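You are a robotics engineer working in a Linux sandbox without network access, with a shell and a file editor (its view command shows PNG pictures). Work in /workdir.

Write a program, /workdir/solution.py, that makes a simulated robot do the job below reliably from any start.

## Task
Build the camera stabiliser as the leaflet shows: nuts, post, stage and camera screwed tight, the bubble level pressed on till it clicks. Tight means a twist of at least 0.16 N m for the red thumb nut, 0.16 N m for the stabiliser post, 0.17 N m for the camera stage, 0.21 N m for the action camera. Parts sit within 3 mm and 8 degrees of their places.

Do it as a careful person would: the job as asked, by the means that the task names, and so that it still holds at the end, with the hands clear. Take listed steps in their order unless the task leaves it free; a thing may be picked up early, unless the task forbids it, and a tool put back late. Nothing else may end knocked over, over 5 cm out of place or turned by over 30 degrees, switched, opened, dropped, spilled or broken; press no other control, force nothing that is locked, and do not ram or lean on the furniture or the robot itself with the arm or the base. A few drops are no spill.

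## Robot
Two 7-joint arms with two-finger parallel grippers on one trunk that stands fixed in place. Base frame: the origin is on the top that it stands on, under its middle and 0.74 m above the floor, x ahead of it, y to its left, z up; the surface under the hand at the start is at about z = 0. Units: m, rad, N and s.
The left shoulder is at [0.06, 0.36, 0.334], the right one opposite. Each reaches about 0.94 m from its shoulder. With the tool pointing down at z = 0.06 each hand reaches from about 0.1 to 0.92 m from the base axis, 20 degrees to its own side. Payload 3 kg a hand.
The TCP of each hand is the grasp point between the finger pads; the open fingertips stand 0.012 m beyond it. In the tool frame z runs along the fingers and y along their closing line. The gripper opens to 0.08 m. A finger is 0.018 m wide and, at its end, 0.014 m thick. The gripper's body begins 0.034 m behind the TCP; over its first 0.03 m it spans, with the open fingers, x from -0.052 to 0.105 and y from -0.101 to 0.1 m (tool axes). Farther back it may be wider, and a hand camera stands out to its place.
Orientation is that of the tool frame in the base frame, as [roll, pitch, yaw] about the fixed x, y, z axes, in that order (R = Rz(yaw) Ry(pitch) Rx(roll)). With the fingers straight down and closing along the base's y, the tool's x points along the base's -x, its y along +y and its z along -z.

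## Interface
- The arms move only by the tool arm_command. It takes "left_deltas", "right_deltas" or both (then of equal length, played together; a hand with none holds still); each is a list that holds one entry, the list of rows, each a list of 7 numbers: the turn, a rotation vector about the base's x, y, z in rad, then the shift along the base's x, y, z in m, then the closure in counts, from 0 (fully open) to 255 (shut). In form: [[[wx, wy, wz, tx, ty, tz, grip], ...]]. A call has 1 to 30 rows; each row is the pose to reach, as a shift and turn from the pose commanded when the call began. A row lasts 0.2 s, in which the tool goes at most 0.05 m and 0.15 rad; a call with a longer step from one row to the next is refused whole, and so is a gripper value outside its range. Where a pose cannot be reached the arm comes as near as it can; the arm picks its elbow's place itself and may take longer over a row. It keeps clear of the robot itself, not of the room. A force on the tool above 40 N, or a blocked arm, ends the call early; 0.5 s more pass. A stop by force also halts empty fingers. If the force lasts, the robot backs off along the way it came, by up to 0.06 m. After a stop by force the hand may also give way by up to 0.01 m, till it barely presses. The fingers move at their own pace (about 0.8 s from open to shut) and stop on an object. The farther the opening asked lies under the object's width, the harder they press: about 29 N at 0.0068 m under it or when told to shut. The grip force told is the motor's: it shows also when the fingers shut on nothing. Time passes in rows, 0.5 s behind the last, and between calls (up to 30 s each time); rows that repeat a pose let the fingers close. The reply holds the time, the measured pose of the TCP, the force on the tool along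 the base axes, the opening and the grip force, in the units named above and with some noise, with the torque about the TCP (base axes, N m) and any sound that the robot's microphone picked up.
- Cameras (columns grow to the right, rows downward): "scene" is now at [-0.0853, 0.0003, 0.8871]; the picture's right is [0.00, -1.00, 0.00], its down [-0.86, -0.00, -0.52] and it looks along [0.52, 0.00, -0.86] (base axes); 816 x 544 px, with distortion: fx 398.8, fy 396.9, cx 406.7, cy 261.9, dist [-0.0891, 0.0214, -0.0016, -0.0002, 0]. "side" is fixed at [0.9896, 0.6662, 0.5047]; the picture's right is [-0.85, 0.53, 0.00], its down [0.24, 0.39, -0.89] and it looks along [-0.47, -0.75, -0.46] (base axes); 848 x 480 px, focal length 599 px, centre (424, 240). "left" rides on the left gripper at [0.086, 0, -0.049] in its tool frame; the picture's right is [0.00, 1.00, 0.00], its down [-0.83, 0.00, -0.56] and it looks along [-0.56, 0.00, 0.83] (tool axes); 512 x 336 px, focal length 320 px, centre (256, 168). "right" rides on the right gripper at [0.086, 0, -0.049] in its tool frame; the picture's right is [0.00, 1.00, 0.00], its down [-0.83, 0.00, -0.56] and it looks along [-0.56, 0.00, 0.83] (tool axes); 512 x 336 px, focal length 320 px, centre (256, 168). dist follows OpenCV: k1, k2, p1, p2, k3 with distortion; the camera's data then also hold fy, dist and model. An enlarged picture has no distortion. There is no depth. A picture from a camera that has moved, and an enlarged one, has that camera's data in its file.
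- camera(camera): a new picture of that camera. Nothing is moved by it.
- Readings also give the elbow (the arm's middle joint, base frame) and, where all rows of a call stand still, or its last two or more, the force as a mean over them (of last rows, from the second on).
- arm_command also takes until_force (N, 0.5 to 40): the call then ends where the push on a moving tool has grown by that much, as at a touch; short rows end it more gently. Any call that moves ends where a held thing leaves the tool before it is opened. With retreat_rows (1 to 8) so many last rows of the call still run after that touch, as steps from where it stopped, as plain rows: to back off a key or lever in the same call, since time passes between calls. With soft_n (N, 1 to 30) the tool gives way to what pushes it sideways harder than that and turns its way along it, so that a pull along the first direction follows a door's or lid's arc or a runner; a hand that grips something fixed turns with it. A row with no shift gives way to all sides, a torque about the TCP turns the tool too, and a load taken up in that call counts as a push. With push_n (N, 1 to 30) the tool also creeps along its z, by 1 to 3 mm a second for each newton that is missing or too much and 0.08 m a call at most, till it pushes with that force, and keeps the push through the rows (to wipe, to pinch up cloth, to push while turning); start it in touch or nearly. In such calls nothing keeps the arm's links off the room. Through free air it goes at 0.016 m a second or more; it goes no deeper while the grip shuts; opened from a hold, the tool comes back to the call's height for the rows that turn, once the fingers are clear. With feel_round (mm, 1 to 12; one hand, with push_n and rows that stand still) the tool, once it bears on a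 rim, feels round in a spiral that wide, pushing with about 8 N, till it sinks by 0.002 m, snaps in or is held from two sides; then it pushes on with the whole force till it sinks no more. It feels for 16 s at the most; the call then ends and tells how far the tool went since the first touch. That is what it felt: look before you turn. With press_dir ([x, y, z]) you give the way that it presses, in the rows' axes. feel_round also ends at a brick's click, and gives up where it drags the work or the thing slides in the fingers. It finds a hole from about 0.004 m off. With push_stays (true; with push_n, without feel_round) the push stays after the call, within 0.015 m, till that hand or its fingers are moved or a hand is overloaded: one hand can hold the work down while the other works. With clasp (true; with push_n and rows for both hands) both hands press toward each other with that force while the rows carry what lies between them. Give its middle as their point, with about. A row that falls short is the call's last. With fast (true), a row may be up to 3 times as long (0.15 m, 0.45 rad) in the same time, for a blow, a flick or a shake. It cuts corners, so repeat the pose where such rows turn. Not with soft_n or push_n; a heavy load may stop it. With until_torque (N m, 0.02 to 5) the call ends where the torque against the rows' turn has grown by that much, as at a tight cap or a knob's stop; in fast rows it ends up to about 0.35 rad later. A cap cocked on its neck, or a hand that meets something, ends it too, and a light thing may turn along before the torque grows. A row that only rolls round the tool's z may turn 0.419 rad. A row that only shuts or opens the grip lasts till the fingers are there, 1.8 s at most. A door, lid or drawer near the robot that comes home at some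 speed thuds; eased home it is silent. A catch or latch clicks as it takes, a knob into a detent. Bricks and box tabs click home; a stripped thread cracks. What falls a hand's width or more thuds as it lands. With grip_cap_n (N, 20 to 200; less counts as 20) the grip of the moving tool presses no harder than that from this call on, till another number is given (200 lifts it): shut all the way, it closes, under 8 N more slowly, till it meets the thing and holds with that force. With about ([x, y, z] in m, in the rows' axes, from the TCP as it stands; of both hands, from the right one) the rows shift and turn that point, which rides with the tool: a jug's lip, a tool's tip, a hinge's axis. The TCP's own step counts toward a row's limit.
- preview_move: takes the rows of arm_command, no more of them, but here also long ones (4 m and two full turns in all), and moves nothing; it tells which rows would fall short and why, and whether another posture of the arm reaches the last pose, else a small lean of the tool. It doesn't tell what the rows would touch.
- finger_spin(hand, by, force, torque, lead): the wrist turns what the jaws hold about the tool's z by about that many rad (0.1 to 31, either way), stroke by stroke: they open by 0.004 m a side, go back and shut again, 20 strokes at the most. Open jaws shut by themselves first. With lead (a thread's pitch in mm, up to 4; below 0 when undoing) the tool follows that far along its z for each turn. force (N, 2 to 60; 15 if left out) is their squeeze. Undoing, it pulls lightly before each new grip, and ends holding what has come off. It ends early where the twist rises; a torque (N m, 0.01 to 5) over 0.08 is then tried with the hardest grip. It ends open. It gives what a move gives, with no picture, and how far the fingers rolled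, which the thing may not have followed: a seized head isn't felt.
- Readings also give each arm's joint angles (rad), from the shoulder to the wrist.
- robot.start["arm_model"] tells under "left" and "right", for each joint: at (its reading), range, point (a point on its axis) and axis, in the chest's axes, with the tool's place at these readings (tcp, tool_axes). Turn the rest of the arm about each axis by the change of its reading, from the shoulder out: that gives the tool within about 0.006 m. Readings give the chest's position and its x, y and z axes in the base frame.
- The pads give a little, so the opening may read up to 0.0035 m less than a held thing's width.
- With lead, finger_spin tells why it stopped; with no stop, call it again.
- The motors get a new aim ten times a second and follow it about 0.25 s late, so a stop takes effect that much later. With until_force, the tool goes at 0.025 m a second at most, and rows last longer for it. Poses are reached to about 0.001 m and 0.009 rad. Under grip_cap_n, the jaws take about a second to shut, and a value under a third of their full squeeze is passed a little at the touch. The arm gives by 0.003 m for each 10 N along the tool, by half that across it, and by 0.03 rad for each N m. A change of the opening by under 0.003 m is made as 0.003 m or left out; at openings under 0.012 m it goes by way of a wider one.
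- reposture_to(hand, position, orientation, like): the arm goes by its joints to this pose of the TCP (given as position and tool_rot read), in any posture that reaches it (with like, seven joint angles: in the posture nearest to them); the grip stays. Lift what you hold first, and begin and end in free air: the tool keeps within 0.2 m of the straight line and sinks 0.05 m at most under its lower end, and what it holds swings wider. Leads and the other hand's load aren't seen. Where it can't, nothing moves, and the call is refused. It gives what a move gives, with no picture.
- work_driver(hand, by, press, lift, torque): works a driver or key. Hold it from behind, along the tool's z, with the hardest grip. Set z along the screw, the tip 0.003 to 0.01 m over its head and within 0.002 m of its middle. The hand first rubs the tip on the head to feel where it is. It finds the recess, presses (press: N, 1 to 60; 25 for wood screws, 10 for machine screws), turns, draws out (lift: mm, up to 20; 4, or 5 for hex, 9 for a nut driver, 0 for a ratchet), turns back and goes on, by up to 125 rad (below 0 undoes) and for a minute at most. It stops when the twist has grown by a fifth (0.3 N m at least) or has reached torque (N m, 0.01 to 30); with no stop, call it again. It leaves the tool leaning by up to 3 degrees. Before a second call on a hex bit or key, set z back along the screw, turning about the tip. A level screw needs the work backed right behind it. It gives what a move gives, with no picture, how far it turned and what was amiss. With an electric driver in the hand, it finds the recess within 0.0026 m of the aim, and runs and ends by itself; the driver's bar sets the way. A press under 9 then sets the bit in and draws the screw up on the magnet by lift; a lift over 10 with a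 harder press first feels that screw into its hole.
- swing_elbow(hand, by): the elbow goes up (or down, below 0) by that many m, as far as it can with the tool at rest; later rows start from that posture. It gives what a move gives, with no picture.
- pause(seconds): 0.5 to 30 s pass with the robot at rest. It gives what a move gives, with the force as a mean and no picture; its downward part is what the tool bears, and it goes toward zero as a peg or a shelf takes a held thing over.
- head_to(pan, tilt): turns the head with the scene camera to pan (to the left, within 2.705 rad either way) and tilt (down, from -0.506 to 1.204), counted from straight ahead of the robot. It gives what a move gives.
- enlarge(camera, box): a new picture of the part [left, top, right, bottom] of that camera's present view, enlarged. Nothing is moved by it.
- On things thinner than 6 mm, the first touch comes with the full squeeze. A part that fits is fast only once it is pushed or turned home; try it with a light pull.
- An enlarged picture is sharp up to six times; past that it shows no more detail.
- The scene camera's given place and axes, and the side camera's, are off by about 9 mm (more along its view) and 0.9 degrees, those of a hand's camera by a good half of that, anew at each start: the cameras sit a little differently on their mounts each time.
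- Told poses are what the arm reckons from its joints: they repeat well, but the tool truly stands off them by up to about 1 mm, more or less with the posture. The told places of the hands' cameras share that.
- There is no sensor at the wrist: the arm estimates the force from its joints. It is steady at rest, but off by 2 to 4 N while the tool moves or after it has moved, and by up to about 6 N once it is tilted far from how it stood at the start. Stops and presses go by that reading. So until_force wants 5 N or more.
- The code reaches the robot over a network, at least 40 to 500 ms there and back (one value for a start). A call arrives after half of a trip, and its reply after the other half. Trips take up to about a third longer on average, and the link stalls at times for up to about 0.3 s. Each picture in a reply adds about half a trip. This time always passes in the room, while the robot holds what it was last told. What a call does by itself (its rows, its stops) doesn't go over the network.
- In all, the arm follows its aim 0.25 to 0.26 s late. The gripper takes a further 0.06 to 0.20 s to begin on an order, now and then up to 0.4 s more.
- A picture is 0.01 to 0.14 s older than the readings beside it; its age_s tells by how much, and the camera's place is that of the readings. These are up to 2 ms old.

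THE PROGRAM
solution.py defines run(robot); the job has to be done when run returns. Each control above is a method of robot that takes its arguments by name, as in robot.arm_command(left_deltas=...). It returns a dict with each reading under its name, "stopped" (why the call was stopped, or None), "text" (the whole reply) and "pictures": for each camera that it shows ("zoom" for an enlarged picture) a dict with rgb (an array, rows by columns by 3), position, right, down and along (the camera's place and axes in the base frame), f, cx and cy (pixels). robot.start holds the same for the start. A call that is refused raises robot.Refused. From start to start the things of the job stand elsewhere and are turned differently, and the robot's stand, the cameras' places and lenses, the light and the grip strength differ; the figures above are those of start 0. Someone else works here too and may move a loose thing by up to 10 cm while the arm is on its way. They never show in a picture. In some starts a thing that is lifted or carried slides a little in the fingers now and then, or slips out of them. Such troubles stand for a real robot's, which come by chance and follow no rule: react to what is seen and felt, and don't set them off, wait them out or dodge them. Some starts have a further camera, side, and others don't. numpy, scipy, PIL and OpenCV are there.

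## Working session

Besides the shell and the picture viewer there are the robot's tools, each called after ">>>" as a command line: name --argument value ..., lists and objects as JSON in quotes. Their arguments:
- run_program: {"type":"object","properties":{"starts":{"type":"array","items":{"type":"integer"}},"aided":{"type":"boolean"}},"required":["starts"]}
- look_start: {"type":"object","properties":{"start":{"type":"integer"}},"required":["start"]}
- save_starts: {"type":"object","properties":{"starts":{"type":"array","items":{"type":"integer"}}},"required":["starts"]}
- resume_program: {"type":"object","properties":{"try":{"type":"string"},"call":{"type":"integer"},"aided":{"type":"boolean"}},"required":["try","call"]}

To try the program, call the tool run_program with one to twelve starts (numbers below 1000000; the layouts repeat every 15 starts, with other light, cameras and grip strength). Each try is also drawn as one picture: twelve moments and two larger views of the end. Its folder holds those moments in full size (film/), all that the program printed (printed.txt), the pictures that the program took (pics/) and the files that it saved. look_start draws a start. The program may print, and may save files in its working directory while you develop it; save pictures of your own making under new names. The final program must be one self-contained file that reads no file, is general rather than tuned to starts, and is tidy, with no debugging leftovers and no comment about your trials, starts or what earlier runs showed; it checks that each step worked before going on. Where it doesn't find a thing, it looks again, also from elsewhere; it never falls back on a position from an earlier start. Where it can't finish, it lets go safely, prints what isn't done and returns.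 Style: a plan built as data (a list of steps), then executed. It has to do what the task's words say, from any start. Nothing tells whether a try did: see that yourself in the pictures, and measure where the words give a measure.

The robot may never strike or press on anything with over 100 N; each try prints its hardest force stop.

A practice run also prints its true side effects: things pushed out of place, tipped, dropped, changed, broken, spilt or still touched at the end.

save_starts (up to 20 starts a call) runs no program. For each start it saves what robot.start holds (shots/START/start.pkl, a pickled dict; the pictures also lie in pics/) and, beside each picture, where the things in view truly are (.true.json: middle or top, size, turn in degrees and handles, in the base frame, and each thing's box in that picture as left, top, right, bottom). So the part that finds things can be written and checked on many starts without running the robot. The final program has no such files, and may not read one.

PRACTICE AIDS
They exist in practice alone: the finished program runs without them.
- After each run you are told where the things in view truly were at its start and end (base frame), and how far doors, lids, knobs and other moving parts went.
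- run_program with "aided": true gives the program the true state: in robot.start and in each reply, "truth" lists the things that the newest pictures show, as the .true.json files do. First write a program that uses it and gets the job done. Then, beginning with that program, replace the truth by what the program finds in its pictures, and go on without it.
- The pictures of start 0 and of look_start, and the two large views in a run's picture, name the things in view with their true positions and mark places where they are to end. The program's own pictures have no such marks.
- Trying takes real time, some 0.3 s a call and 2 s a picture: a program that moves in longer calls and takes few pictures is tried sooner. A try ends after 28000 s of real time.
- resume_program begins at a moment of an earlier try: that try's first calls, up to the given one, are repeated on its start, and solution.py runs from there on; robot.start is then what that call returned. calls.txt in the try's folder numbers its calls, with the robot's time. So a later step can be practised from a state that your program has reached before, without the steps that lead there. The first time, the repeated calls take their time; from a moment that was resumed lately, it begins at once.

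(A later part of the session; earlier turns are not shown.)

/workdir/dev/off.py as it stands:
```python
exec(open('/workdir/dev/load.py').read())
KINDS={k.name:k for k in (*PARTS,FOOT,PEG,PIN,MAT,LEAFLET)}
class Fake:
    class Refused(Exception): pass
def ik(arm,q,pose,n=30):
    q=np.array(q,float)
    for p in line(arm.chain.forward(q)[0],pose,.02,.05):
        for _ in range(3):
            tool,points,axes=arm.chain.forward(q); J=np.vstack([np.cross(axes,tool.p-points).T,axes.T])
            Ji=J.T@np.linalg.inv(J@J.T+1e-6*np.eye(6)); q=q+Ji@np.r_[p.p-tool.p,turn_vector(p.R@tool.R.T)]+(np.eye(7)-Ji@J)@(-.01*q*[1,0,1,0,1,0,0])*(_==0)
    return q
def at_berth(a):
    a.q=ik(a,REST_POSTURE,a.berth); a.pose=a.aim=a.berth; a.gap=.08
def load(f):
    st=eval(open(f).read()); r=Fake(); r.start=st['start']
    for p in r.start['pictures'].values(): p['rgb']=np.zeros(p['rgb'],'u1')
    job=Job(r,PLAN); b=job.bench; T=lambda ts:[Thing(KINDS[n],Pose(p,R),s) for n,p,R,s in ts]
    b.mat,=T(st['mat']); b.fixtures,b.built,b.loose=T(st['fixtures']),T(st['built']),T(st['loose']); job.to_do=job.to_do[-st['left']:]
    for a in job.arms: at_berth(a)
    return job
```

```bash
cd /workdir && sed -n 1,440p src/f_job.py
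```

```text
# ---------------------------------------------------------------------------- the job

THREAD_PITCH = 1.25 * MM
HOVER = 0.045
TOUCH, PULL, PRESS = 8, 1.5, 30  # N
SPRING = 2 / MM                  # N by which a pull counts less for each m that the part comes up
BEARS = 0.09                     # N m that a freely running thread seldom takes
NUDGE, LAST_BIT = 0.05, 1.0      # rad: a trial twist, and the end of a thread, which is run down slowly


def around(point, radius):
    return point + radius * np.vstack([np.eye(3), -np.eye(3)])


class Eyes:
    """Finds things and keeps the model of the bench up to date."""

    def __init__(self, robot, bench, arms):
        self.robot, self.bench, self.arms = robot, bench, arms
        self.head, self.head_pose = Camera(robot, "scene", bench), None
        self.dismissed = []

    def from_head(self, centre, width):
        view = self.head.view(self.head.enlarge(self.head_pose, centre + np.outer((-0.5, 0.5), Y * width)))
        view.in_the_way = [arm.bulk() for arm in self.arms]
        return view

    def halves(self):
        return [self.from_head(self.bench.mat.pose.p * (0.93, 1, 0) + Y * y, 0.74) for y in (-0.21, 0.21)]

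    def first_survey(self):
        """Finds the mat, the foot and the leaflet, and tunes the head camera on the mat's edges."""
        bench = self.bench
        for arm in self.arms:
            arm.park()
        self.robot.head_to(pan=0, tilt=1.0)
        self.head_pose = camera_pose(self.robot.camera(camera="scene")["pictures"]["scene"])
        wide = self.from_head(X * 0.42, 1.3)
        wide.mat_colour = self.head.mat_colour = wide.colour_at(grid((0.4, 0.6, 0.02), (-0.2, 0.2, 0.02), 0))
        ahead = grid((0.3, 0.7, 0.01), (-0.55, 0.55, 0.01), 0)
        bench.mat = bench.candidates(wide, MAT, wide.middle_of("mat", ahead), [])[0]
        halves = self.halves()
        sheet = Thing(Kind("sheet", MAT.solids[:1]), bench.mat.pose)
        self.head.mount = fit([sheet], [v.only("mat") for v in halves], (40, 25, 15, 8, 4, 3),
                              (30, 30, 0, 0, 0, 5), mount=True)
        bench.mat.pose = sheet.pose
        for view in (wide, *halves):
            view.pose = view.told @ self.head.mount
        between_arms = grid((0.1, 0.3, 0.005), (-0.27, 0.27, 0.005), 0.14)
        bench.fixtures = bench.candidates(wide, LEAFLET, wide.middle_of("paper", between_arms), [])[:1]
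        self.find_foot(wide, halves)
        for thing in bench.recognise(halves, {PEG: 1, **{k: k.count for k in PARTS}}, bench.in_area, bench.things):
            (bench.fixtures if thing.kind is PEG else bench.loose).append(thing)

    def find_foot(self, wide, halves):
        bench = self.bench
        found = bench.recognise([wide], {FOOT: 1}, bench.in_area, [bench.mat, *bench.fixtures])
        if not found:
            raise Failed("the foot is not to be seen")
        fit(found, halves, (3, 2, 2), (10, 10, 0, 0, 0, 2))
        pose = upright(found[0].pose.p, np.pi / 2 + wrapped(found[0].pose.yaw - np.pi / 2, np.pi))
        bench.built = bench.built or [Thing(FOOT, pose)]
        bench.move_work(pose)

    def lacking(self):
        there = [t.kind for t in (*self.bench.built, *self.bench.loose)]
        return {kind: kind.count - there.count(kind) for kind in PARTS if kind.count > there.count(kind)}

    def unsearched(self, points):
        return self.bench.in_area(points) & np.all([norm((points - p)[..., :2]) > 0.015 for p in self.dismissed], 0)

    def forget(self, thing):
        """Strikes a part off the list; if it was doubtful, its place is passed over from now on."""
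        self.bench.loose.remove(thing)
        if thing.score < CLEAR:
            self.dismissed.append(thing.centre)

    def survey(self):
        """Looks the whole bench over again with the head camera."""
        bench = self.bench
        for arm in self.arms:
            arm.park()
        halves = self.halves()
        if self.seek_work(halves, (0,))[0] < CLEAR:
            self.find_foot(self.from_head(bench.mat.pose.p, 1.1), halves)
        bench.loose = [t for t in bench.loose if likeness([t], halves, bench.apart_from(t)) > CLEAR]
        bench.loose += bench.recognise(halves, self.lacking(), self.unsearched, bench.things)

    def search(self, kind):
        """Sweeps the bench with the hand cameras till a part of this kind turns up."""
        bench = self.bench
        for y, x in product(np.linspace(-0.42, 0.42, 7), (-0.13, 0.11)):
            place = bench.mat.pose((y, x, MAT_HEIGHT))
            arm = self.take(self.nearest_arms(place)[0])
            try:
                view = self.look(arm, around(place, 0.16), 0.32)
            except OutOfReach:
                continue
            found = bench.recognise([view], self.lacking(), self.unsearched, bench.things)
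            bench.loose += [thing for thing in found if thing.score > (PLAUSIBLE + CLEAR) / 2]
            if any(t.kind is kind for t in bench.loose):
                return

    def nearest_arms(self, point):
        return sorted(self.arms, key=lambda arm: norm(arm.shoulder - point))

    def take(self, arm):
        """Clears the field for one arm."""
        arm.other.park()
        arm.unwind()
        return arm

    def look(self, arm, points, distance, thing=None, unlike=None, lean=0, margin=WIDE):
        """Brings the hand camera to where it sees the points, or a thing among them, and takes a view."""
        centre = (points.min(0) + points.max(0)) / 2
        sights = thing.hull[::7] if thing else centre + (points - centre) * 0.1 + Z * 0.02
        others = self.bench.apart_from(thing, self.bench.mat)
        options = []
        for yaw, farther, tip in product(np.arange(0, 360, 30) * DEG, (0, 0.05, 0.11, 0.18), {lean, 20, -15}):
            R = turn(Z * yaw) @ turn(-Y * tip * DEG) @ DOWN
            pose = Pose(centre - R @ arm.lens(Z * (distance + farther)), R)
            if Course(arm).is_clear([pose], margin):
                cost = 6 * farther + 0.02 * abs(tip - lean) + 0.1 * arm.roll_to(pose)
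                cost += 0.15 * abs(wrapped(yaw)) + 4 * hidden(sights, pose(arm.lens.p), others).mean()
                ray = np.insert(np.linspace(centre, pose(arm.lens.p), 8), 3, 0.01, axis=1)
                cost += 60 * self.bench.intrusion(np.vstack([hand_at(pose.shifted(-Z * 0.02), FULL_GAP), ray]))
                if unlike:
                    cost += 2 * max(0.0, 0.8 - angle_between(unlike.pose.axis, R @ arm.lens.axis))
                options.append((cost, pose))
        for _, pose in sorted(options, key=lambda o: o[0]):
            course = Course(arm, FULL_GAP).travel(pose, margin)
            if course:
                arm.run(course)
                return arm.snap(points)
        raise OutOfReach("found no place to look from")

    def calibrate(self, arm):
        """Finds how a hand camera sits on its mount, from views all round the foot."""
        bench, views = self.bench, []
        first = not any(a.calibrated for a in self.arms)
        seen_from_head, others = bench.foot.pose, bench.apart_from(bench.mat, bench.foot)
        view = self.look(arm, around(bench.foot.centre, 0.16), 0.27, bench.foot, margin=0.035)
        foot = bench.candidates(view, FOOT, view.project(bench.foot.centre), others)[0]
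        if foot.score < PLAUSIBLE:
            raise Failed("the foot is not where it was")
        views.append(view)
        outward = np.sign(arm.shoulder[1])
        for yaw, tip, distance, along in ((55, 0, 0.2, 0.06), (30, 25, 0.22, -0.07), (0, 0, 0.14, -0.07),
                                          (-10, -12, 0.15, 0.07), (-50, 20, 0.2, 0.07), (-90, 0, 0.24, 0),
                                          (-130, 10, 0.18, -0.06), (-175, 0, 0.16, 0.03)):
            for farther in (0, 0.04, 0.08, 0.13):
                R = turn(Z * yaw * DEG * outward) @ turn(-Y * tip * DEG) @ DOWN
                pose = Pose(foot.centre + Y * along - R @ arm.lens(Z * (distance + farther)), R)
                course = Course(arm, FULL_GAP).travel(pose, 0.035)
                if course and course.is_clear([pose], 0.03):
                    arm.run(course)
                    views.append(arm.snap(np.vstack([foot.hull, around(foot.centre, 0.12)])))
                    fit([foot], views[-1:], (12, 8, 4), (10, 10, 0, 0, 0, 3), others)
                    arm.camera.mount = fit([foot], views, (10, 6, 3, 2), (10, 10, 0, 0, 0, 2), others, mount=True)
                    break
        arm.camera.mount = fit([foot], views, (2, 1.5, 1, 1), (3, 3, 0, 0, 0, 1), others, mount=True)
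        if len(views) < 5 or min(likeness([foot], [v], others) for v in views) < PLAUSIBLE:
            arm.camera.mount = Pose()
            raise Failed("the views of the foot do not agree")
        arm.calibrated = True
        yaw = seen_from_head.yaw + wrapped(foot.pose.yaw - seen_from_head.yaw, np.pi)
        motion = upright(np.r_[foot.pose.p[:2], MAT_HEIGHT], yaw) @ seen_from_head.inverse()
        head_was_off = first and norm(foot.pose.p - seen_from_head.p) < 0.03
        for thing in bench.things if head_was_off else bench.built:
            thing.pose = motion @ thing.pose
        if head_was_off:
            self.head.mount = self.head_pose.inverse() @ motion @ self.head_pose @ self.head.mount

    def examine(self, arm, thing):
        """Measures a loose part from two sides, and brings its neighbours up to date."""
        bench, kind, place = self.bench, thing.kind, thing.centre
        first = self.look(arm, around(place, 0.12), 0.17 + 1.5 * kind.radius, thing)

        def near(points):
            return norm((points - place)[..., :2]) < 0.115

        stale = [t for t in bench.loose if t is thing or norm((t.centre - place)[:2]) < 0.09 and t.kind is not POST
                 and first.in_sight(t.hull[::7], bench.apart_from(t, bench.mat)).mean() > 0.7]
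        found = bench.recognise([first], Counter(t.kind for t in stale), near, bench.apart_from(*stale), stale)
        for old, new in sorted(product(stale, found), key=lambda pair: norm(pair[0].centre - pair[1].centre)):
            if old.kind is new.kind and old in stale and new in found:
                old.pose, old.score = new.pose, new.score
                stale.remove(old)
                found.remove(new)
        if thing in stale:
            self.forget(thing)
            raise Failed(f"the {kind.name} is not where it was seen")
        views = [first, self.look(arm, around(thing.centre, kind.radius + 0.025), 0.13 + 1.5 * kind.radius, thing, first)]
        best = bench.resolve(thing, views)
        if min(likeness([best], [view], bench.apart_from(thing)) for view in views) < PLAUSIBLE:
            self.forget(thing)
            raise Failed(f"the two views of the {kind.name} do not agree")
        if kind.reversible and best.pose.axis[2] < 0:
            best.pose = best.pose.turned(best.pose.R[:, 0] * np.pi, best.centre)
        if best.pose.tilt < 3 * DEG:
            best.pose = best.pose.turned(swing(best.pose.axis, Z), best.centre)
        height = bench.height_over_ground(kind, best.pose)
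        thing.pose, thing.score = best.pose.shifted(-Z * height * (abs(height) < 2.5 * MM)), best.score

    def seek_work(self, views, yaws, also_hiding=()):
        """The likeness and the foot's pose of the work's best fit, begun from these turns. The handle swings freely."""
        bench, found = self.bench, []
        rigid = [t for t in bench.built if t.kind is not HANDLE]
        others = [*bench.apart_from(bench.mat, *rigid), *also_hiding]
        for yaw in yaws:
            work = [t.moved(Pose().turned(Z * yaw * DEG, bench.foot.pose.p)) for t in rigid]
            fit(work, views, (8, 5, 3, 2, 1) if found else (4, 3, 2, 1), (4, 4, 0, 0, 0, 2), others)
            score = likeness(work, views, others, enough=60)
            if score > CLEAR:
                return score, work[0].pose
            found.append((score * (0.7 if yaw else 0.85 if found else 1), work[0].pose))
        return max(found, key=lambda f: f[0])

    def follow_work(self, view, also_hiding, twisted=False):
        """Follows the work, which stands loose on the mat and is dragged round by a hard twist."""
        score, pose = self.seek_work([view], (0, 0, *range(-4, -60, -5), 4, 9) if twisted else (0, 0), also_hiding)
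        if score < PLAUSIBLE:
            raise Failed("the work is not where it was")
        self.bench.move_work(pose)

    def relate(self, part, pivot):
        """Finds with the head camera how a held part hangs over the work, turned about the upright through a pivot."""
        bench = self.bench
        view = self.from_head((part.centre + bench.foot.centre) / 2, 0.36)
        score, seen = self.seek_work([view], (0, 0), [part])
        if score < PLAUSIBLE or norm(seen.p - bench.foot.pose.p) > 6 * MM:
            raise Failed("the work is not where it was")
        view.pose = view.pose.shifted(bench.foot.pose.p - seen.p)
        part = copy(part)
        fit([part], [view], (4, 3, 2, 1.5), (0.3, 0.7, 0.3, 0, 0, 2), bench.things, about=pivot)
        return part


class Job:
    def __init__(self, robot, plan):
        self.robot, self.bench, self.to_do = robot, Bench(), list(plan)
        self.arms = [Arm(robot, side, self.bench) for side in ("right", "left")]
        self.arms[1].other, self.arms[0].other = self.arms
        self.eyes = Eyes(robot, self.bench, self.arms)
        self.missed = []     # the poses of grasps that did not work
        self.pending = None  # the part that is on its pin but not yet known to be home
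        self.turned = 0.0    # how far that part has been screwed on

    # ---- places

    def seat(self, step):
        return self.bench.foot.pose @ Pose(np.array(step.seat) * MM)

    def pin(self, step):
        """The built part that carries a step's pin, and the pin's tip in that part's frame."""
        seat, tips = self.seat(step), []
        for thing in self.bench.built:
            on_axis = norm(seat.local(thing.hull)[:, :2]) < 2 * MM
            if on_axis.any():
                tips.append((np.r_[seat.p[:2], thing.hull[on_axis, 2].max()], thing))
        tip, thing = max(tips, key=lambda t: t[0][2])
        return thing, thing.pose.local(tip)

    @contextmanager
    def foreseen(self, thing):
        """The bench as it will be when a loose part has its turn."""
        bench = self.bench
        now = bench.built, bench.loose
        earlier = [step for step in takewhile(lambda step: step.kind is not thing.kind, self.to_do) if step.seat]
        bench.built = [*bench.built, *(Thing(step.kind, self.seat(step)) for step in earlier)]
        bench.loose = [thing, *(t for t in bench.loose if t is not thing and all(s.kind is not t.kind for s in earlier))]
        try:
            yield
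        finally:
            bench.built, bench.loose = now

    # ---- taking and laying down

    def effort(self, arm, grasp):
        """What speaks against a grasp: its own cost, the wrist's way there, and earlier misses like it."""
        pose = grasp.pose
        misses = sum(norm(p.p - pose.p) < 0.02 and angle_between(p.axis, pose.axis) < 15 * DEG
                     and abs(p.R[:, 1] @ pose.R[:, 1]) > 0.9 for p in self.missed)
        return grasp.cost + 0.08 * arm.roll_to(pose) + 2 * misses

    def way_to_grasp(self, arm, thing, grasp):
        """The course to just before a grasp, and the one that goes on till the part is lifted."""
        before = Course(arm, grasp.gap).but(load=None).travel(grasp.before)
        lifted = before.straight(grasp.pose, close_to=[thing])
        return before, lifted.straight(grasp.pose.shifted(Z * BACK_OFF), HAIR, [thing]).but(load=grasp.load)

    def mounting_grasp(self, arm, thing, step, tries=24):
        """A grasp with which a part can be brought to its seat, and the course to it, if there is one."""
        for grasp in sorted(grasps(self.bench, thing, True), key=lambda g: self.effort(arm, g))[:tries]:
            course, lifted = self.way_to_grasp(arm, thing, grasp)
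            with self.bench.without(thing):
                if lifted and self.way_to_seat(lifted, step):
                    return grasp, course
        return None

    def restaging_grasp(self, arm, thing, tries=200):
        """The grasp after which a part can be laid down best, the course to it and its cost, if there is one."""
        ranked, ways = [], {}
        for grasp in grasps(self.bench, thing, False):
            load = grasp.load
            alike = tuple(np.r_[grasp.pose.R[2], load.pose.axis, 50 * load.centre, 10 * grasp.gap].round(2))
            if alike not in ways:
                ways[alike] = landings(load, grasp.pose.R, grasp.gap)
            if ways[alike]:
                ranked.append((ways[alike][0][0] + self.effort(arm, grasp), grasp))
        for cost, grasp in sorted(ranked, key=lambda r: r[0])[:tries]:
            course, lifted = self.way_to_grasp(arm, thing, grasp)
            if lifted:
                return grasp, course, cost
        return None

    def work_left(self, arm, thing):
        """What it would cost to get a part that lies so ready for mounting: nothing if it is."""
        with self.foreseen(thing):
            if self.mounting_grasp(arm, thing, next(s for s in self.to_do if s.kind is thing.kind), 6):
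                return 0
            return 1 + (self.restaging_grasp(arm, thing, 10) or [99])[-1]

    def grip(self, arm, thing, grasp, course):
        """Goes to a part, takes a last look at it and closes the fingers on it."""
        arm.run(course)
        others = self.bench.apart_from(thing)
        view, seen = arm.snap(around(thing.centre, thing.kind.radius + 0.012)), copy(thing)
        fit([seen], [view], (3, 2, 1), (1.5, 1.5, 0.2, 0, 0, 0 if thing.kind.round else 2), others)
        if view.in_sight(seen.hull, others).mean() > 0.5 and likeness([seen], [view], others) < FAINT:
            raise Failed(f"the {thing.kind.name} has moved")
        goal = seen.pose @ thing.pose.inverse() @ grasp.pose
        arm.go(goal.shifted(-goal.axis * (BACK_OFF - 0.01)))
        self.missed.append(goal)
        if all(arm.go(goal, step, until_force=TOUCH) and (goal.p - arm.pose.p) @ goal.axis > 2.5 * MM
               for step in (0.01, 0.003)):
            raise Failed(f"the fingers met something on their way to the {thing.kind.name}")
        arm.set_gap(0)
        if abs(arm.gap - grasp.width + 1.5 * MM) > 3.5 * MM:
            raise Failed(f"the fingers did not close well on the {thing.kind.name}")
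        self.missed.pop()
        arm.load = seen.moved(arm.pose.inverse())
        arm.load.pose = arm.load.pose.shifted(Y * (grasp.load.pose.p - arm.load.pose.p))

    def lift(self, arm, thing):
        self.bench.loose.remove(thing)
        if thing.kind is POST and thing.pose.tilt < DEG:
            self.bench.fixtures.append(Thing(PIN, thing.pose))
        arm.go(arm.aim.shifted(Z * 0.02), 0.007)
        if arm.go(arm.aim.shifted(Z * (BACK_OFF - 0.02)), 0.02):
            raise Failed(f"the {thing.kind.name} does not come up")

    def measure_load(self, arm, view):
        """Finds how the held part lies in the fingers now, for it may have slid, and returns it in the base frame."""
        found = []
        for slid in (0, 4 * MM, 8 * MM):
            part = arm.load.moved(view.tool.shifted(-Z * slid))
            spin = 0 if part.kind.round and part.pose.tilt < 0.2 else 4
            fit([part], [view], (5, 3, 2, 1.5, 1), (2, 2, 2, 4, 4, spin), about=view.tool.p)
            found.append((likeness([part], [view]) * (0.88 if slid else 1), part))
        score, part = max(found, key=lambda f: f[0])
        if view.in_sight(part.hull, []).mean() > 0.25:
            if score < FAINT:
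                raise Failed(f"the {part.kind.name} does not lie in the fingers as it should")
            arm.load = part.moved(view.tool.inverse())
        return arm.load.moved(view.tool)

    def let_go(self, arm):
        """Opens the fingers and backs off."""
        arm.load = None
        arm.set_gap(min(FULL_GAP, arm.gap + 0.012))
        arm.go(arm.aim.shifted(-arm.aim.axis * BACK_OFF), 0.02)

    def placings(self, arm):
        """Ways to put the held part on a free spot: the course there, the tool's pose and how it comes to lie."""
        bench, load, gap = self.bench, arm.load, min(FULL_GAP, arm.gap + 0.012)
        spots = free_spots(bench, load.kind, arm.shoulder)
        for (_, landing), spot in product(landings(load, arm.pose.R, gap)[:10], spots):
            poses, back = [upright(spot, yaw) @ landing for yaw in np.arange(0, 360, 30) * DEG], unit(arm.shoulder - spot)
            for pose in sorted(poses, key=lambda p: abs(lean_and_roll(arm.pose, p)[1]) + 2 * p.axis @ back):
                part, hand = load.moved(pose), Course(arm, gap)
                away = line(pose, pose.shifted(-pose.axis * BACK_OFF), 0.01)
                if not (hand.is_clear([pose, *away], 0.01, [part])
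                        and bench.is_clear(np.insert(part.hull + Z * 3 * MM, 3, 0, axis=1), 0.012, [part])):
                    continue
                course = hand.travel(pose.shifted(Z * 0.035))
                if course.straight(pose, close_to=[part]).straight(away[-1], close_to=[part]):
                    up = max((*load.kind.ready, *load.kind.rests), key=lambda up: part.pose.R[2] @ up)
                    part.pose = part.pose.turned(swing(part.pose.R @ up, Z), part.centre)
                    yield course, pose, part.moved(Pose(-Z * bench.height_over_ground(part.kind, part.pose)))

    def lay_down(self, arm):
        """Puts the held part on the mat, as nearly ready for mounting as can be."""
        options = []
        for course, pose, part in islice(self.placings(arm), 16):
            options.append((self.work_left(arm, part), course, pose, part))
            if not options[-1][0]:
                break
        if not options:
            raise Failed(f"found no place to put the {arm.load.kind.name} down")
        _, course, pose, part = min(options, key=lambda option: option[0])
        arm.run(course)
        arm.go(pose, 0.01, until_force=TOUCH)
        self.bench.loose.append(part)
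        self.let_go(arm)

    def restage(self, arm, thing):
        """Moves a part to where it is easier to take, and sets it upright. Tells whether it could."""
        way = self.restaging_grasp(arm, thing)
        if way:
            self.grip(arm, thing, *way[:2])
            self.lift(arm, thing)
            self.measure_load(arm, arm.snap(arm.load.moved(arm.pose).hull))
            self.lay_down(arm)
        return bool(way)

    def choose(self, kind):
        """The loose part of a kind that is surest to be one, searched for if need be."""
        for find in (self.eyes.survey, lambda: self.eyes.search(kind)):
            if not any(t.kind is kind for t in self.bench.loose):
                find()
        things = [t for t in self.bench.loose if t.kind is kind]
        if not things:
            self.eyes.dismissed, self.bench.loose = [], []
            raise Failed(f"no {kind.name} is to be seen")
        return min(things, key=lambda t: (t.score < CLEAR) + norm(t.centre - self.bench.foot.centre))

    def fetch(self, step):
        """Takes a part so that it can be mounted; it is restaged first where it lies badly."""
        thing = self.choose(step.kind)
        for _ in range(5):
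            for arm in self.eyes.nearest_arms(thing.centre + Y * step.side * 0.15):
                try:
                    self.eyes.examine(self.eyes.take(arm), thing)
                except OutOfReach:
                    continue
                arm.unwind()
                way = self.mounting_grasp(arm, thing, step)
                if way:
                    self.grip(arm, thing, *way)
```

```bash
cd /workdir && sed -n 441,870p src/f_job.py
```

```text
                    self.lift(arm, thing)
                    return arm
                if self.restage(arm, thing):
                    thing = self.bench.loose[-1]
                    break
            else:
                break
        self.eyes.forget(thing)
        raise Failed(f"found no way to take the {step.kind.name}")

    # ---- mounting

    def lowest(self, tool, tip):
        """A tool pose, raised so far that the palm stays over a pin's tip."""
        return raised(tool, tip[2] - PALM + 3 * MM) if norm((tool.p - tip)[:2]) < 0.02 else tool

    def way_to_seat(self, course, step):
        """The course, carried on till its load hangs over its pin."""
        seat, (carrier, tip) = self.seat(step), self.pin(step)
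        tip = carrier.pose(tip)
        yaws = sorted(range(-180, 180, 15), key=abs) if step.heading is None else [step.heading]
        tools = [seat @ upright((0, 0, 0), yaw * DEG) @ course.load.pose.inverse() for yaw in yaws]
        if step.kind.round:
            tools.sort(key=lambda t: abs(lean_and_roll(course.pose, t)[1]) + abs(wrapped(t.yaw - np.pi)))
        elif tools[0].axis[2] > -0.9:
            tools.sort(key=lambda t: -t.axis @ (Y * -np.sign(course.arm.shoulder[1]) + 0.3 * X))
        for tool in tools:
            low = self.lowest(tool.shifted(Z * MM), tip)
            opened = course.but(gap=min(FULL_GAP, course.gap + 0.012 * (course.arm.load is not None)))
            away = line(low, low.shifted(-low.axis * BACK_OFF), 0.01)
            if opened.is_clear([low, *away], CLOSE, self.bench.built):
                over = course.travel(tool.shifted(Z * (tip[2] - seat.p[2] + HOVER)))
                if over.straight(low, close_to=self.bench.built).straight(away[-1], close_to=self.bench.built):
                    return over
        return course.but(q=None)

    def free_roll(self, arm, sense):
        """How far the hand can roll where it is."""
        course = Course(arm)
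        room = course.roll_room(sense)
        for angle in np.arange(0.2, room + 0.2, 0.2):
            if not course.is_clear([arm.pose.turned(Z * sense * angle).shifted(Z * 3 * MM)], CLOSE, self.bench.built):
                return angle - 0.2
        return room

    def line_up(self, arm, step):
        """Brings the held part over its pin by sight. Returns the pin's tip and the tool's pose at home."""
        for _ in range(3):
            carrier, tip = self.pin(step)
            part = arm.load.moved(arm.pose)
            view = arm.snap(np.vstack([part.hull, around(carrier.pose(tip), 0.04)]))
            part = self.measure_load(arm, view)
            if arm.pose.axis[2] < -0.7:
                self.eyes.follow_work(view, [part])
                others, carrier = [part, *self.bench.apart_from(carrier, self.bench.mat)], copy(carrier)
                lean = 0.3 * (carrier.kind is POST)
                fit([carrier], [view], (2, 1.5, 1, 1), (1.5, 1.5, 0.1, lean, lean, 2), others, about=carrier.pose(tip))
            else:
                part = self.eyes.relate(part, arm.pose.p)
                arm.load = part.moved(arm.pose.inverse())
            tip = carrier.pose(tip)
            level = part.pose.turned(swing(part.pose.axis, Z))
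            if step.heading is not None:
                level = upright(tip, self.seat(step).yaw + step.heading * DEG)
            over = Pose(np.r_[tip[:2], tip[2] + HOVER], level.R) @ arm.load.pose.inverse()
            if norm((part.pose.p - tip)[:2]) < 1.5 * MM and norm(turn_vector(level.R @ part.pose.R.T)) < 2 * DEG:
                break
            arm.go(over, 0.02)
        return tip, over.shifted(Z * (self.seat(step).p[2] - tip[2] - HOVER))

    def press(self, arm):
        """Pushes down firmly and eases off again."""
        arm.go(arm.aim.shifted(-Z * 0.018), 0.001, until_force=PRESS)
        arm.go(raised(arm.aim, arm.pose.p[2]))

    def thread_bites(self, arm, step, entered):
        """Turns the held part a little under a light push: it has caught if it sinks in or stands a light pull.

        If it has not, it is turned back, so that the work cannot come up with it.
        """
        angle = min(0.9, self.free_roll(arm, -1))
        arm.roll(-angle, ROW_TURN, about=arm.pose(arm.load.pose.p), push_n=TOUCH)
        height, seated = arm.pose.p[2], arm.aim.shifted(Z * MM)
        bites = height < entered
        if not bites:
            arm.go(seated.shifted(Z * 5 * MM), 0.002)
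            bites = -arm.force[2] - SPRING * (arm.pose.p[2] - height) > PULL
        arm.go(seated, 0.002)
        if bites:
            self.turned = angle
        else:
            back = min(angle + 0.3 * step.kind.round, self.free_roll(arm, 1))
            arm.roll(back, ROW_TURN, about=arm.pose(arm.load.pose.p))
        return bites

    def thread_on(self, arm, step):
        """Lowers the held part onto its pin, as far as it goes without turning."""
        for attempt in range(4):
            tip, home = self.line_up(arm, step)
            length = tip[2] - self.seat(step).p[2]
            arm.settle(home.shifted(Z * (length + 3 * MM)), arm.load.pose.p)
            arm.clicked, self.turned, entered = False, 0.0, home.p[2] + length - step.entry * MM

            def slips_on(place):
                arm.go(Pose(np.r_[place.p[:2], self.lowest(home, tip).p[2]], place.R), 0.005, until_force=TOUCH)
                if step.push_fit and self.push_to_click(arm, step, home, False):
                    return True
                return arm.pose.p[2] < entered or step.turns and self.thread_bites(arm, step, entered)

            is_on = slips_on(home)
            if attempt and not is_on:
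                arm.follow([arm.aim] * 3, push_n=TOUCH, feel_round=3 + attempt, press_dir=[0, 0, -1])
                is_on = slips_on(arm.aim)
            if is_on:
                return home.shifted((arm.pose.p - home.p) * (1, 1, 0))
            arm.go(raised(arm.aim, home.p[2] + length + HOVER), 0.01)
        raise Failed(f"the {step.kind.name} does not go onto its pin")

    def sight(self, arm, step, part):
        """Measures a part on its pin, from a second side if need be. Tells whether it is there."""
        kind, view = step.kind, None
        reach = kind.radius if kind.round else 1.5 * kind.radius
        for _ in range(2):
            points = around(part.pose(Z * kind.height / 2), reach + 0.04)
            view = self.eyes.look(arm, points, 0.14 + 1.5 * reach, part, view)
            seen = self.find_on_pin(view, step, part)
            if seen.score > PLAUSIBLE:
                part.pose, part.score = seen.pose, seen.score
                return True
        return False

    def find_on_pin(self, view, step, part):
        bench, kind = self.bench, step.kind
        with bench.without(part):
            self.eyes.follow_work(view, [part], twisted=bool(step.turns))
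            seat, (carrier, tip) = self.seat(step), self.pin(step)
            others, guesses = bench.apart_from(bench.mat), []
        highest = carrier.pose(tip)[2] - seat.p[2] if part is self.pending else MM
        for height, yaw in product(np.arange(0, highest, 3 * MM), range(0, 360, 360 if kind.round else 10)):
            pose = seat @ upright(Z * height, yaw * DEG) @ kind.hanging
            guesses.append(Thing(kind, pose))
            slide(view, guesses[-1], others, 1.5 * MM)
            guesses[-1].pose = pose
        guesses = sorted(guesses, key=lambda g: -g.score)[:4]
        for guess in guesses:
            fit([guess], [view], (4, 3, 2, 1.5, 1), (0.2, 0.2, 3, 0, 0, 0 if kind.round else 8), others, about=seat.p)
            guess.score = likeness([guess], [view], others) * (guess.pose.p[2] > seat.p[2] - 5 * MM)
        return max(guesses, key=lambda g: g.score)

    def holds(self, arm, part):
        """The grasps for a part that sits on its pin, each with the course to just before it and on to it."""
        for grasp in sorted(grasps(self.bench, part, True),
                            key=lambda g: self.effort(arm, g) + 0.1 * abs(wrapped(g.pose.yaw - np.pi))):
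            before = Course(arm, grasp.gap).travel(grasp.before)
            there = before.straight(grasp.pose, close_to=[part])
            if there:
                yield grasp, before, there

    def take_hold(self, arm, part):
        """Grips a part that sits on its pin, from above."""
        for grasp, course, _ in self.holds(arm, part):
            if grasp.pose.axis[2] < -0.99:
                return self.grip(arm, part, grasp, course)
        raise Failed(f"found no way to grip the {part.kind.name} on its pin")

    def drive(self, arm, step, drive_home, home, again):
        """Drives the held part home and lets go of it. Tells whether that felt right."""
        if not self.pending:
            self.pending = arm.load.moved(arm.pose)
            self.bench.built.append(self.pending)
        try:
            with self.bench.without(self.pending):
                return drive_home(arm, step, home, again)
        finally:
            self.let_go(arm)

    def bring(self, arm, step):
        """Carries the held part to its pin and sets it on. If it is lost over the pin, it may have fallen onto it."""
        try:
            arm.run(self.way_to_seat(Course(arm), step))
            if step.turns and step.kind.round:
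                arm.roll(max(0.0, self.free_roll(arm, 1) - 0.6))
            return self.thread_on(arm, step)
        except Slipped as slip:
            if norm((slip.part.pose.p - self.seat(step).p)[:2]) < 0.02:
                self.pending, self.turned = Thing(step.kind, self.seat(step)), 0.0
                self.bench.built.append(self.pending)
            raise

    def mount(self, step, drive_home):
        if self.pending:
            arm, felt_home = self.eyes.take(self.eyes.nearest_arms(self.pending.centre + Y * step.side)[0]), False
        else:
            arm = self.fetch(step)
            felt_home = self.drive(arm, step, drive_home, self.bring(arm, step), False)
        for tolerance in (3.2 * MM, 4.5 * MM, 4.5 * MM):
            if not self.sight(arm, step, self.pending):
                self.bench.built.remove(self.pending)
                self.pending = None
                raise Failed(f"the {step.kind.name} is not on its pin")
            height = self.pending.pose.p[2] - self.seat(step).p[2]
            if felt_home and height < tolerance:
                self.pending.pose = upright(self.seat(step).p, self.pending.pose.yaw) @ step.kind.hanging
                self.pending = None
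                return
            self.take_hold(arm, self.pending)
            felt_home = self.drive(arm, step, drive_home, arm.aim.shifted(-Z * height), True)
        raise Failed(f"the {step.kind.name} does not go home")

    def push_down(self, arm, step, home, again):
        if again:
            arm.go(home, 0.003, until_force=2 * TOUCH)
        return True

    def push_to_click(self, arm, step, home, again):
        if again or not arm.clicked:
            self.press(arm)
        return arm.clicked or again

    def try_twist(self, arm, gap):
        """Turns the held part on by a hair and opens the fingers. Returns the twist that this takes off the wrist."""
        arm.roll(-NUDGE, NUDGE * 0.6)
        twist, arm.load = arm.torque[2], None
        arm.set_gap(gap)
        return abs(twist - arm.torque[2])

    def turn_tight(self, arm, step, home, again):
        """Screws the held part down in strokes till, at the end of its thread, it bears its twist twice running."""
        width, axis, part, twists = arm.gap, arm.pose(arm.load.pose.p), self.pending, []
        length = step.turns * 2 * np.pi
        give_up = max(self.turned, length) + 5 * np.pi
        if again:
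            arm.go(home, 0.003, until_force=TOUCH)
            twists = [BEARS]  # it may be tight already
        for _ in range(int(3 * step.turns) + 18):
            room, before = self.free_roll(arm, -1) - 3 * NUDGE, arm.pose
            whole = min(room, max(abs(length - self.turned), 3 * NUDGE))
            quick = np.clip(length - LAST_BIT - self.turned, 0, whole)
            strokes = (quick, ROW_ROLL, 0.4), (whole - quick, 0.12 if width < 0.03 else 0.06, step.brake)
            for angle, rate, brake in strokes if room > 0.3 and not twists else ():
                sink = min(angle * THREAD_PITCH / (2 * np.pi), max(0.0, arm.aim.p[2] - home.p[2]))
                if angle > NUDGE and arm.roll(-angle, rate, sink, axis, until_torque=brake):
                    break
            twist = self.try_twist(arm, width + 0.012 if step.kind.round else FULL_GAP)
            twists = [*twists, twist] if twist > BEARS else []
            stroke = (0.2 + lean_and_roll(before, arm.pose)[1]) % (2 * np.pi) - 0.2
            part.pose, self.turned = part.pose.turned(-Z * stroke), self.turned + stroke
            faces_ahead = step.kind.round or not DEG < wrapped(part.pose.yaw - self.seat(step).yaw) < 25 * DEG
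            is_tight = min([0, 0, *twists][-2:]) > step.twist and self.turned > length - LAST_BIT
            if is_tight and faces_ahead or len(twists) == 7:
                return True
            if self.turned > give_up:
                break
            arm.relax()
            arm.go(Pose(np.r_[axis[:2], max(arm.aim.p[2], home.p[2])], turn(swing(arm.aim.axis, -Z)) @ arm.aim.R))
            if self.free_roll(arm, -1) < (2 * NUDGE if twists else 2):
                back = self.free_roll(arm, 1)
                arm.roll(back if step.kind.round else np.pi * (back >= np.pi))
            arm.set_gap(0)
            if abs(arm.gap - width) > 3 * MM:
                raise Failed(f"the {step.kind.name} has come off its thread")
            axis = arm.aim.p
        return False

    # ---- the steps

    def look_round(self, step):
        self.bench.clear()
        self.eyes.first_survey()

    def tune_cameras(self, step):
        for arm in self.arms[::-1]:
            if not arm.calibrated:
                self.eyes.calibrate(self.eyes.take(arm))

    def slide_on(self, step):
        self.mount(step, self.push_down)

    def screw_on(self, step):
        self.mount(step, self.turn_tight)

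    def press_on(self, step):
        self.mount(step, self.push_to_click)

    def stays_in_reach(self, thing):
        with self.foreseen(thing):
            roomy = [grasp for grasp in grasps(self.bench, thing, False) if grasp.margin == WIDE]
            return any(self.way_to_grasp(arm, thing, grasp)[1] for arm in self.arms for grasp in roomy[:12])

    def make_room(self, step):
        """Moves those parts away that no hand could reach beside the growing stabiliser."""
        self.finish(step)
        near = [t for t in self.bench.loose if t.kind is not POST and norm(t.centre - self.bench.foot.centre) < 0.22]
        for thing in [t for t in near if not self.stays_in_reach(t)]:
            arm = self.eyes.take(self.eyes.nearest_arms(thing.centre + Y * 0.15)[0])
            self.eyes.examine(arm, thing)
            self.restage(arm, thing)

    def way_to_swing(self, arm, part, pivot, angle):
        """The most of an angle by which a part can be swung in one grasp, that grasp and the course to it."""
        ways = []
        for grasp, before, course in islice(self.holds(arm, part), 12):
            with self.bench.without(part):
                for partly in np.linspace(0, angle, int(abs(angle) / 0.25) + 2)[1:]:
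                    pose = grasp.pose.turned(Z * partly, pivot)
                    course = course.straight(pose, close_to=self.bench.built)
                    if not course.straight(pose.shifted(-pose.axis * BACK_OFF), close_to=self.bench.built):
                        break
                    ways.append((partly, grasp, before))
                else:
                    break
        return max(ways, key=lambda way: abs(way[0]), default=None)

    def point_handle(self, step):
        """Swings the handle round on the post till it points as the leaflet shows."""
        seated, handle = next(s for s in PLAN if s.kind is HANDLE), next(t for t in self.bench.built if t.kind is HANDLE)
        arm = self.eyes.take(max(self.arms, key=lambda arm: norm(arm.pose.p - arm.berth.p)))
        for attempt in range(6):
            if not self.sight(arm, seated, handle):
                raise Failed("the handle is not to be seen on the post")
            seat = self.seat(seated)
            handle.pose = upright(seat.p, handle.pose.yaw) @ HANDLE.hanging
            off = wrapped(seat.yaw - handle.pose.yaw)
            if abs(off) < 4 * DEG:
                return
            off += np.sign(off) * min(attempt, 2) * DEG
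            way = self.way_to_swing(arm, handle, seat.p, off)
            if not way:
                arm = self.eyes.take(arm.other)
                continue
            self.grip(arm, handle, *way[1:])
            arm.roll(way[0], ROW_TURN, about=seat.p, until_torque=seated.brake)
            handle.pose = arm.load.moved(arm.pose).pose
            self.let_go(arm)
        raise Failed("the handle does not point ahead")

    def finish(self, step):
        for arm in self.arms:
            arm.park()

    # ---- carrying out the plan

    def free_hands(self):
        """After a failure: puts down what is held, and backs off."""
        for arm in self.arms:
            arm.aim = arm.pose
            with suppress(Failed, self.robot.Refused):
                if arm.load:
                    arm.go(raised(arm.pose, max(t.top for t in self.bench.built) + arm.load.kind.height + 0.04), 0.01)
                    self.lay_down(arm)
                    continue
            with suppress(Failed, self.robot.Refused):
                if arm.load:
                    arm.go(Pose(arm.pose.p * (1, 1, 0), arm.pose.R), 0.01, until_force=TOUCH)
            with suppress(self.robot.Refused):
                if norm(arm.pose.p - arm.berth.p) > 0.01:
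                    self.let_go(arm)

    def attempt(self, step):
        """Does a step, and after a failure looks round and tries again. Tells whether it is done."""
        for attempt in range(10 if step.needed else 2):
            try:
                if attempt and self.bench.built:
                    self.eyes.survey()
                step.action(self, step)
                return True
            except (Failed, self.robot.Refused) as trouble:
                print(f"{step.name}: {trouble}")
                self.free_hands()
        return False

    def carry_out(self):
        """Works through the plan. Returns the steps that are not done."""
        left_out = []
        while self.to_do:
            step = self.to_do[0]
            if not self.attempt(step):
                if step.needed:
                    with suppress(Failed, self.robot.Refused):
                        self.finish(step)
                    break
                left_out.append(step)
            self.to_do.pop(0)
        return left_out + self.to_do


@dataclass(eq=False)
class Step:
    name: str
    action: object
    kind: Kind = None
    seat: tuple = None        # the part's place in the foot's frame, in mm
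    turns: float = 0          # after which its thread begins to bear
    twist: float = 0          # N m that make it tight
    brake: float = 0.3        # N m at which a turn is broken off
    entry: float = np.inf     # mm by which it has surely slipped over its pin, without a pull to try it
    heading: float = None     # degrees against the foot at which it is set on, to face ahead when it is tight
    side: int = 1             # the hand that is preferred: 1 is the left one
    push_fit: bool = False
    needed: bool = True       # whether the later steps depend on it


STUDS = (STUD_SPACING, -STUD_SPACING)
PLAN = [
    Step("look round", Job.look_round),
    Step("tune the hand cameras", Job.tune_cameras),
    *[Step("put on a large counterweight", Job.slide_on, LARGE, (x, 0, z), entry=6, side=-1)
      for z in (12, 22) for x in STUDS],
    *[Step("put on a small counterweight", Job.slide_on, SMALL, (x, 0, 32), entry=6, side=-1) for x in STUDS],
    *[Step("screw on a thumb nut", Job.screw_on, NUT, (x, 0, 41), turns=6.41, twist=0.16, entry=3, side=-1)
      for x in STUDS],
    Step("make room round the foot", Job.make_room, needed=False),
    Step("screw on the post", Job.screw_on, POST, (0, 0, 12), turns=3.96, twist=0.16, brake=0.22),
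    Step("put on the bearing ring", Job.slide_on, RING, (0, 0, 128), entry=16),
    Step("put on the handle", Job.slide_on, HANDLE, (0, 0, 136), entry=16),
    Step("point the handle ahead", Job.point_handle, needed=False),
    Step("put on the collar", Job.slide_on, COLLAR, (0, 0, 156), entry=16),
    Step("screw on the stage", Job.screw_on, STAGE, (0, 0, 167.5), turns=2.96, twist=0.17),
    Step("screw on the camera", Job.screw_on, CAMERA, (0, 0, 189.5), turns=2.96, twist=0.21, heading=-4),
    Step("press on the bubble level", Job.press_on, LEVEL, (0, 0, 233.5), entry=3, push_fit=True),
    Step("point the handle ahead again", Job.point_handle, needed=False),
    Step("take the hands away", Job.finish),
]


def run(robot):
    not_done = Job(robot, PLAN).carry_out()
    print("Not done: " + ", ".join(step.name for step in not_done) if not_done else "The stabiliser is built.")
```

```bash
cd /workdir && cat dev/build.py && cat dev/dry.py | head -80 && (timeout 500 python dev/dry.py runs/020_start17/state02.txt 2>&1 | tail -30)
```

```text
import glob,sys
src=''.join(open(f).read().rstrip('\n')+'\n\n\n' for f in sorted(glob.glob('/workdir/src/[a-z]_*.py'))).rstrip('\n')+'\n'
if sys.argv[1:]!=['final']:
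    o=dict(a.split('=') for a in sys.argv[1:]); opt={k:(eval(open(v).read()) if k=='state' else int(v)) for k,v in o.items() if k!='extra'}
    src+='\nOPT=%r\n'%opt+open('/workdir/dev/wrap.py').read()+(open(o['extra']).read() if 'extra' in o else '')
    if 'state' in opt: print('resume at call',opt['state']['n'])
compile(src,'solution.py','exec'); open('/workdir/solution.py','w').write(src); print(src.count('\n'),'lines')
exec(open('/workdir/dev/off.py').read())
import traceback
def fit(*a,**k): return Pose()
def likeness(*a,**k): return .5
def slide(view,t,*a): t.score=1-abs(t.pose.p[2])*.1-abs(wrapped(t.pose.yaw-(J.pending or t).pose.yaw))*.01
class V:
    def in_sight(s,p,o): return np.ones(len(p),bool)
def snap(s,p):
    v=V(); v.tool=s.pose; v.pose=s.pose@s.lens; v.eye=v.pose.p; return v
Arm.snap=snap
def examine(s,arm,t):
    f=s.look(arm,around(t.centre,.12),.17+1.5*t.kind.radius,t); s.look(arm,around(t.centre,.03),.13+1.5*t.kind.radius,t,f)
    if t.pose.tilt<4*DEG: t.pose=t.pose.turned(swing(t.pose.axis,Z),t.centre)
    t.pose=t.pose.shifted(-Z*s.bench.height_over_ground(t.kind,t.pose)*(t.pose.p[2]<.05))
Eyes.examine=examine; Eyes.calibrate=lambda s,a:None
def survey(s):
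    for a in s.arms: a.park()
Eyes.relate=lambda s,p,v:p; Eyes.survey=survey; Eyes.search=lambda s,k:None
OUT=[]
def note(*a): OUT.append(' '.join(map(str,a)))
_g=Job.grip
def grip(s,arm,t,g,c):
    s.robot.width=g.width-.001; s.robot.rolled=0; note(arm.side[0]+':%s@%d,%d/t%.0f lean%.0f m%.0f'%(t.kind.name.split()[-1][:4],*t.centre[:2]*1000,t.pose.tilt/DEG,angle_between(g.pose.axis,-Z)/DEG,g.margin*1000)) if VERB or t.pose.tilt>.9 or g.margin<.01 or t.kind is HANDLE else 0
    return _g(s,arm,t,g,c)
Job.grip=grip
_l=Job.lay_down
def lay_down(s,arm):
    _l(s,arm); t=s.bench.loose[-1]; note('-> %d,%d/t%.0f'%(*t.centre[:2]*1000,t.pose.tilt/DEG))
Job.lay_down=lay_down
_t=Job.thread_on
def thread_on(s,arm,st):
    if st.kind is HANDLE: note('[handle yaw %.0f tool %s]'%(wrapped(arm.load.moved(arm.pose).pose.yaw-s.bench.foot.pose.yaw)/DEG,arm.pose.axis.round(1)))
    return _t(s,arm,st)
Job.thread_on=thread_on
def reply(a,stopped=None):
    return {a.side+'_position':a.true.p,a.side+'_tool_rot':Rotation.from_matrix(a.true.R).as_euler('xyz'),a.side+'_joint angles':a.tq,a.side+'_finger_gap':a.tgap,a.side+'_wrist_force':[0,0,-20],a.side+'_ft_torque':[0,0,.3*(a.tgap==getattr(J.robot,'width',0) and J.robot.rolled>J.to_do[0].turns*2*np.pi>0)],'text':'click','stopped':stopped}
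def arm_command(s,**k):
    a=next(a for a in J.arms if a.side+'_deltas' in k); base=a.true; stopped=None
    for r in k[a.side+'_deltas'][0]:
        p=Pose(base.p+r[3:6],turn(r[:3])@base.R); roll=lean_and_roll(a.true,p)[1]
        if 'until_torque' in k:
            s.rolled+=roll
            if s.rolled>J.to_do[0].turns*2*np.pi>0: stopped='torque'; break
        a.tq=ik(a,a.tq,p); a.true=p; a.low=min(a.low,a.chain.forward(a.tq)[1][3][2])
        if ((a.tq<a.chain.range[:,0])|(a.tq>a.chain.range[:,1])).any() and not OUT[-1].startswith('LIMIT'): note('LIMIT',a.tq.round(1),p.p.round(2))
        a.tgap=s.width if r[6]==255 else .08*(1-r[6]/255)
    return reply(a,stopped)
def reposture_to(s,hand,**k):
    a=next(a for a in J.arms if a.side==hand); a.tq=ik(a,REST_POSTURE,a.berth); a.true=a.berth; return reply(a)
Fake.arm_command=arm_command; Fake.reposture_to=reposture_to
VERB='-v' in sys.argv
print_=print
def print(*a): note('!!',*a)
def start(f):
    global J
    J=load(f); OUT.clear(); note(f.split('/')[1])
    for a in J.arms: a.tgap=.08; a.low=1; a.read(J.robot.reposture_to(hand=a.side))
    return J
if __name__=='__main__' and not globals().get('LIB'):
  for f in [a for a in sys.argv[1:] if a[0]!='-']:
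    start(f); t0=time.time()
    try: J.carry_out()
    except Exception: note(traceback.format_exc())
    print_(*OUT,'| left',len(J.to_do),'elbow %.2f %.2f'%tuple(a.low for a in J.arms),'cpu %.0f'%(time.time()-t0),flush=True)
020_start17 -> 558,-316/t0 l:hand@291,260/t87 lean20 m18 [handle yaw -165 tool [ 0.2 -0.9 -0.4]] l:came@559,175/t90 lean50 m18 -> 595,290/t0 -> 563,307/t0 | left 0 elbow 0.52 0.49 cpu 34
```

```bash
cd /workdir && cat dev/survey.py && (timeout 560 python dev/survey.py runs/028_start69 runs/028_start70 runs/028_start71 runs/028_start72 runs/028_start73 runs/028_start74 2>&1 | tail -40)
```

```text
exec(open('/workdir/dev/off.py').read())
class Replay:
    class Refused(Exception): pass
    def __init__(s,run):
        s.P=pics(run); s.start=pickle.load(open('/workdir/shots/0/start.pkl','rb'))
        k=max(i for i,d in enumerate(s.P[:8]) if 'scene' in d['file']); s.P=s.P[k:]
    def pic(s): d=s.P.pop(0); return {**d,'rgb':cv2.imread(d['file'])[...,::-1]}
    def head_to(s,**k): pass
    def camera(s,camera): return {'pictures':{camera:s.pic()}}
    def enlarge(s,**k): return {'pictures':{'zoom':s.pic()}}
Arm.park=at_berth
for run in sys.argv[1:]:
    lay=int(run.split('start')[-1])%15
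    T={(t['name'],tuple(t['centre'])):t for f in glob.glob('/workdir/shots/%d/pics/*.true.json'%lay) for t in json.load(open(f))['things']}.values()
    J=Job(Replay(run),PLAN); t0=time.time(); J.eyes.first_survey(); bad=[]; sc=[]
    off=J.bench.foot.centre-([u['centre'] for u in T if u['name']==FOOT.name]+[J.bench.foot.centre])[0]
    for t in J.bench.loose:
        e=min([norm(t.centre-off-u['centre']) for u in T if u['name']==t.kind.name]+[9]); sc.append(t.score)
        if e>.012: bad.append('%s@%d,%d s%.2f e%d'%(t.kind.name,*t.centre[:2]*1000,t.score,e*1000))
    print(run,'n',len(J.bench.loose),'min %.2f'%min(sc),'lack',[k.name for k in J.eyes.lacking()],bad,'peg',[((t.pose.p-J.bench.foot.pose.p)*1000).round() for t in J.bench.fixtures[1:]],{t.kind.name[:4]:round(float(t.score),2) for t in J.bench.things if t.kind.radius>.035},'%.0fs'%(time.time()-t0),flush=True)
runs/028_start69 n 15 min 0.34 lack [] [] peg [array([-79., 275.,  -0.])] {'mat': 0.41, 'leaf': 0.75, 'wood': 0.55, 'stab': 0.48, 'acti': 0.6, 'gimb': 0.34} 19s
runs/028_start70 n 15 min 0.45 lack [] ['gimbal handle@508,167 s0.48 e64'] peg [array([-75., 276.,  -0.])] {'mat': 0.41, 'leaf': 0.46, 'wood': 0.56, 'stab': 0.6, 'acti': 0.63, 'gimb': 0.48} 19s
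runs/028_start71 n 15 min 0.46 lack [] [] peg [array([-78., 276.,  -0.])] {'mat': 0.39, 'leaf': 0.45, 'wood': 0.66, 'stab': 0.57, 'acti': 0.67, 'gimb': 0.55} 16s
runs/028_start72 n 15 min 0.39 lack [] [] peg [array([-78., 275.,  -0.])] {'mat': 0.47, 'leaf': 0.63, 'wood': 0.53, 'stab': 0.58, 'acti': 0.62, 'gimb': 0.43} 14s
runs/028_start73 n 15 min 0.35 lack [] [] peg [array([-80., 275.,  -0.])] {'mat': 0.59, 'leaf': 0.64, 'wood': 0.54, 'stab': 0.59, 'acti': 0.69, 'gimb': 0.35} 18s
runs/028_start74 n 15 min 0.37 lack [] [] peg [array([-80., 275.,  -0.])] {'mat': 0.49, 'leaf': 0.64, 'wood': 0.64, 'stab': 0.57, 'acti': 0.57, 'gimb': 0.5} 25s
```

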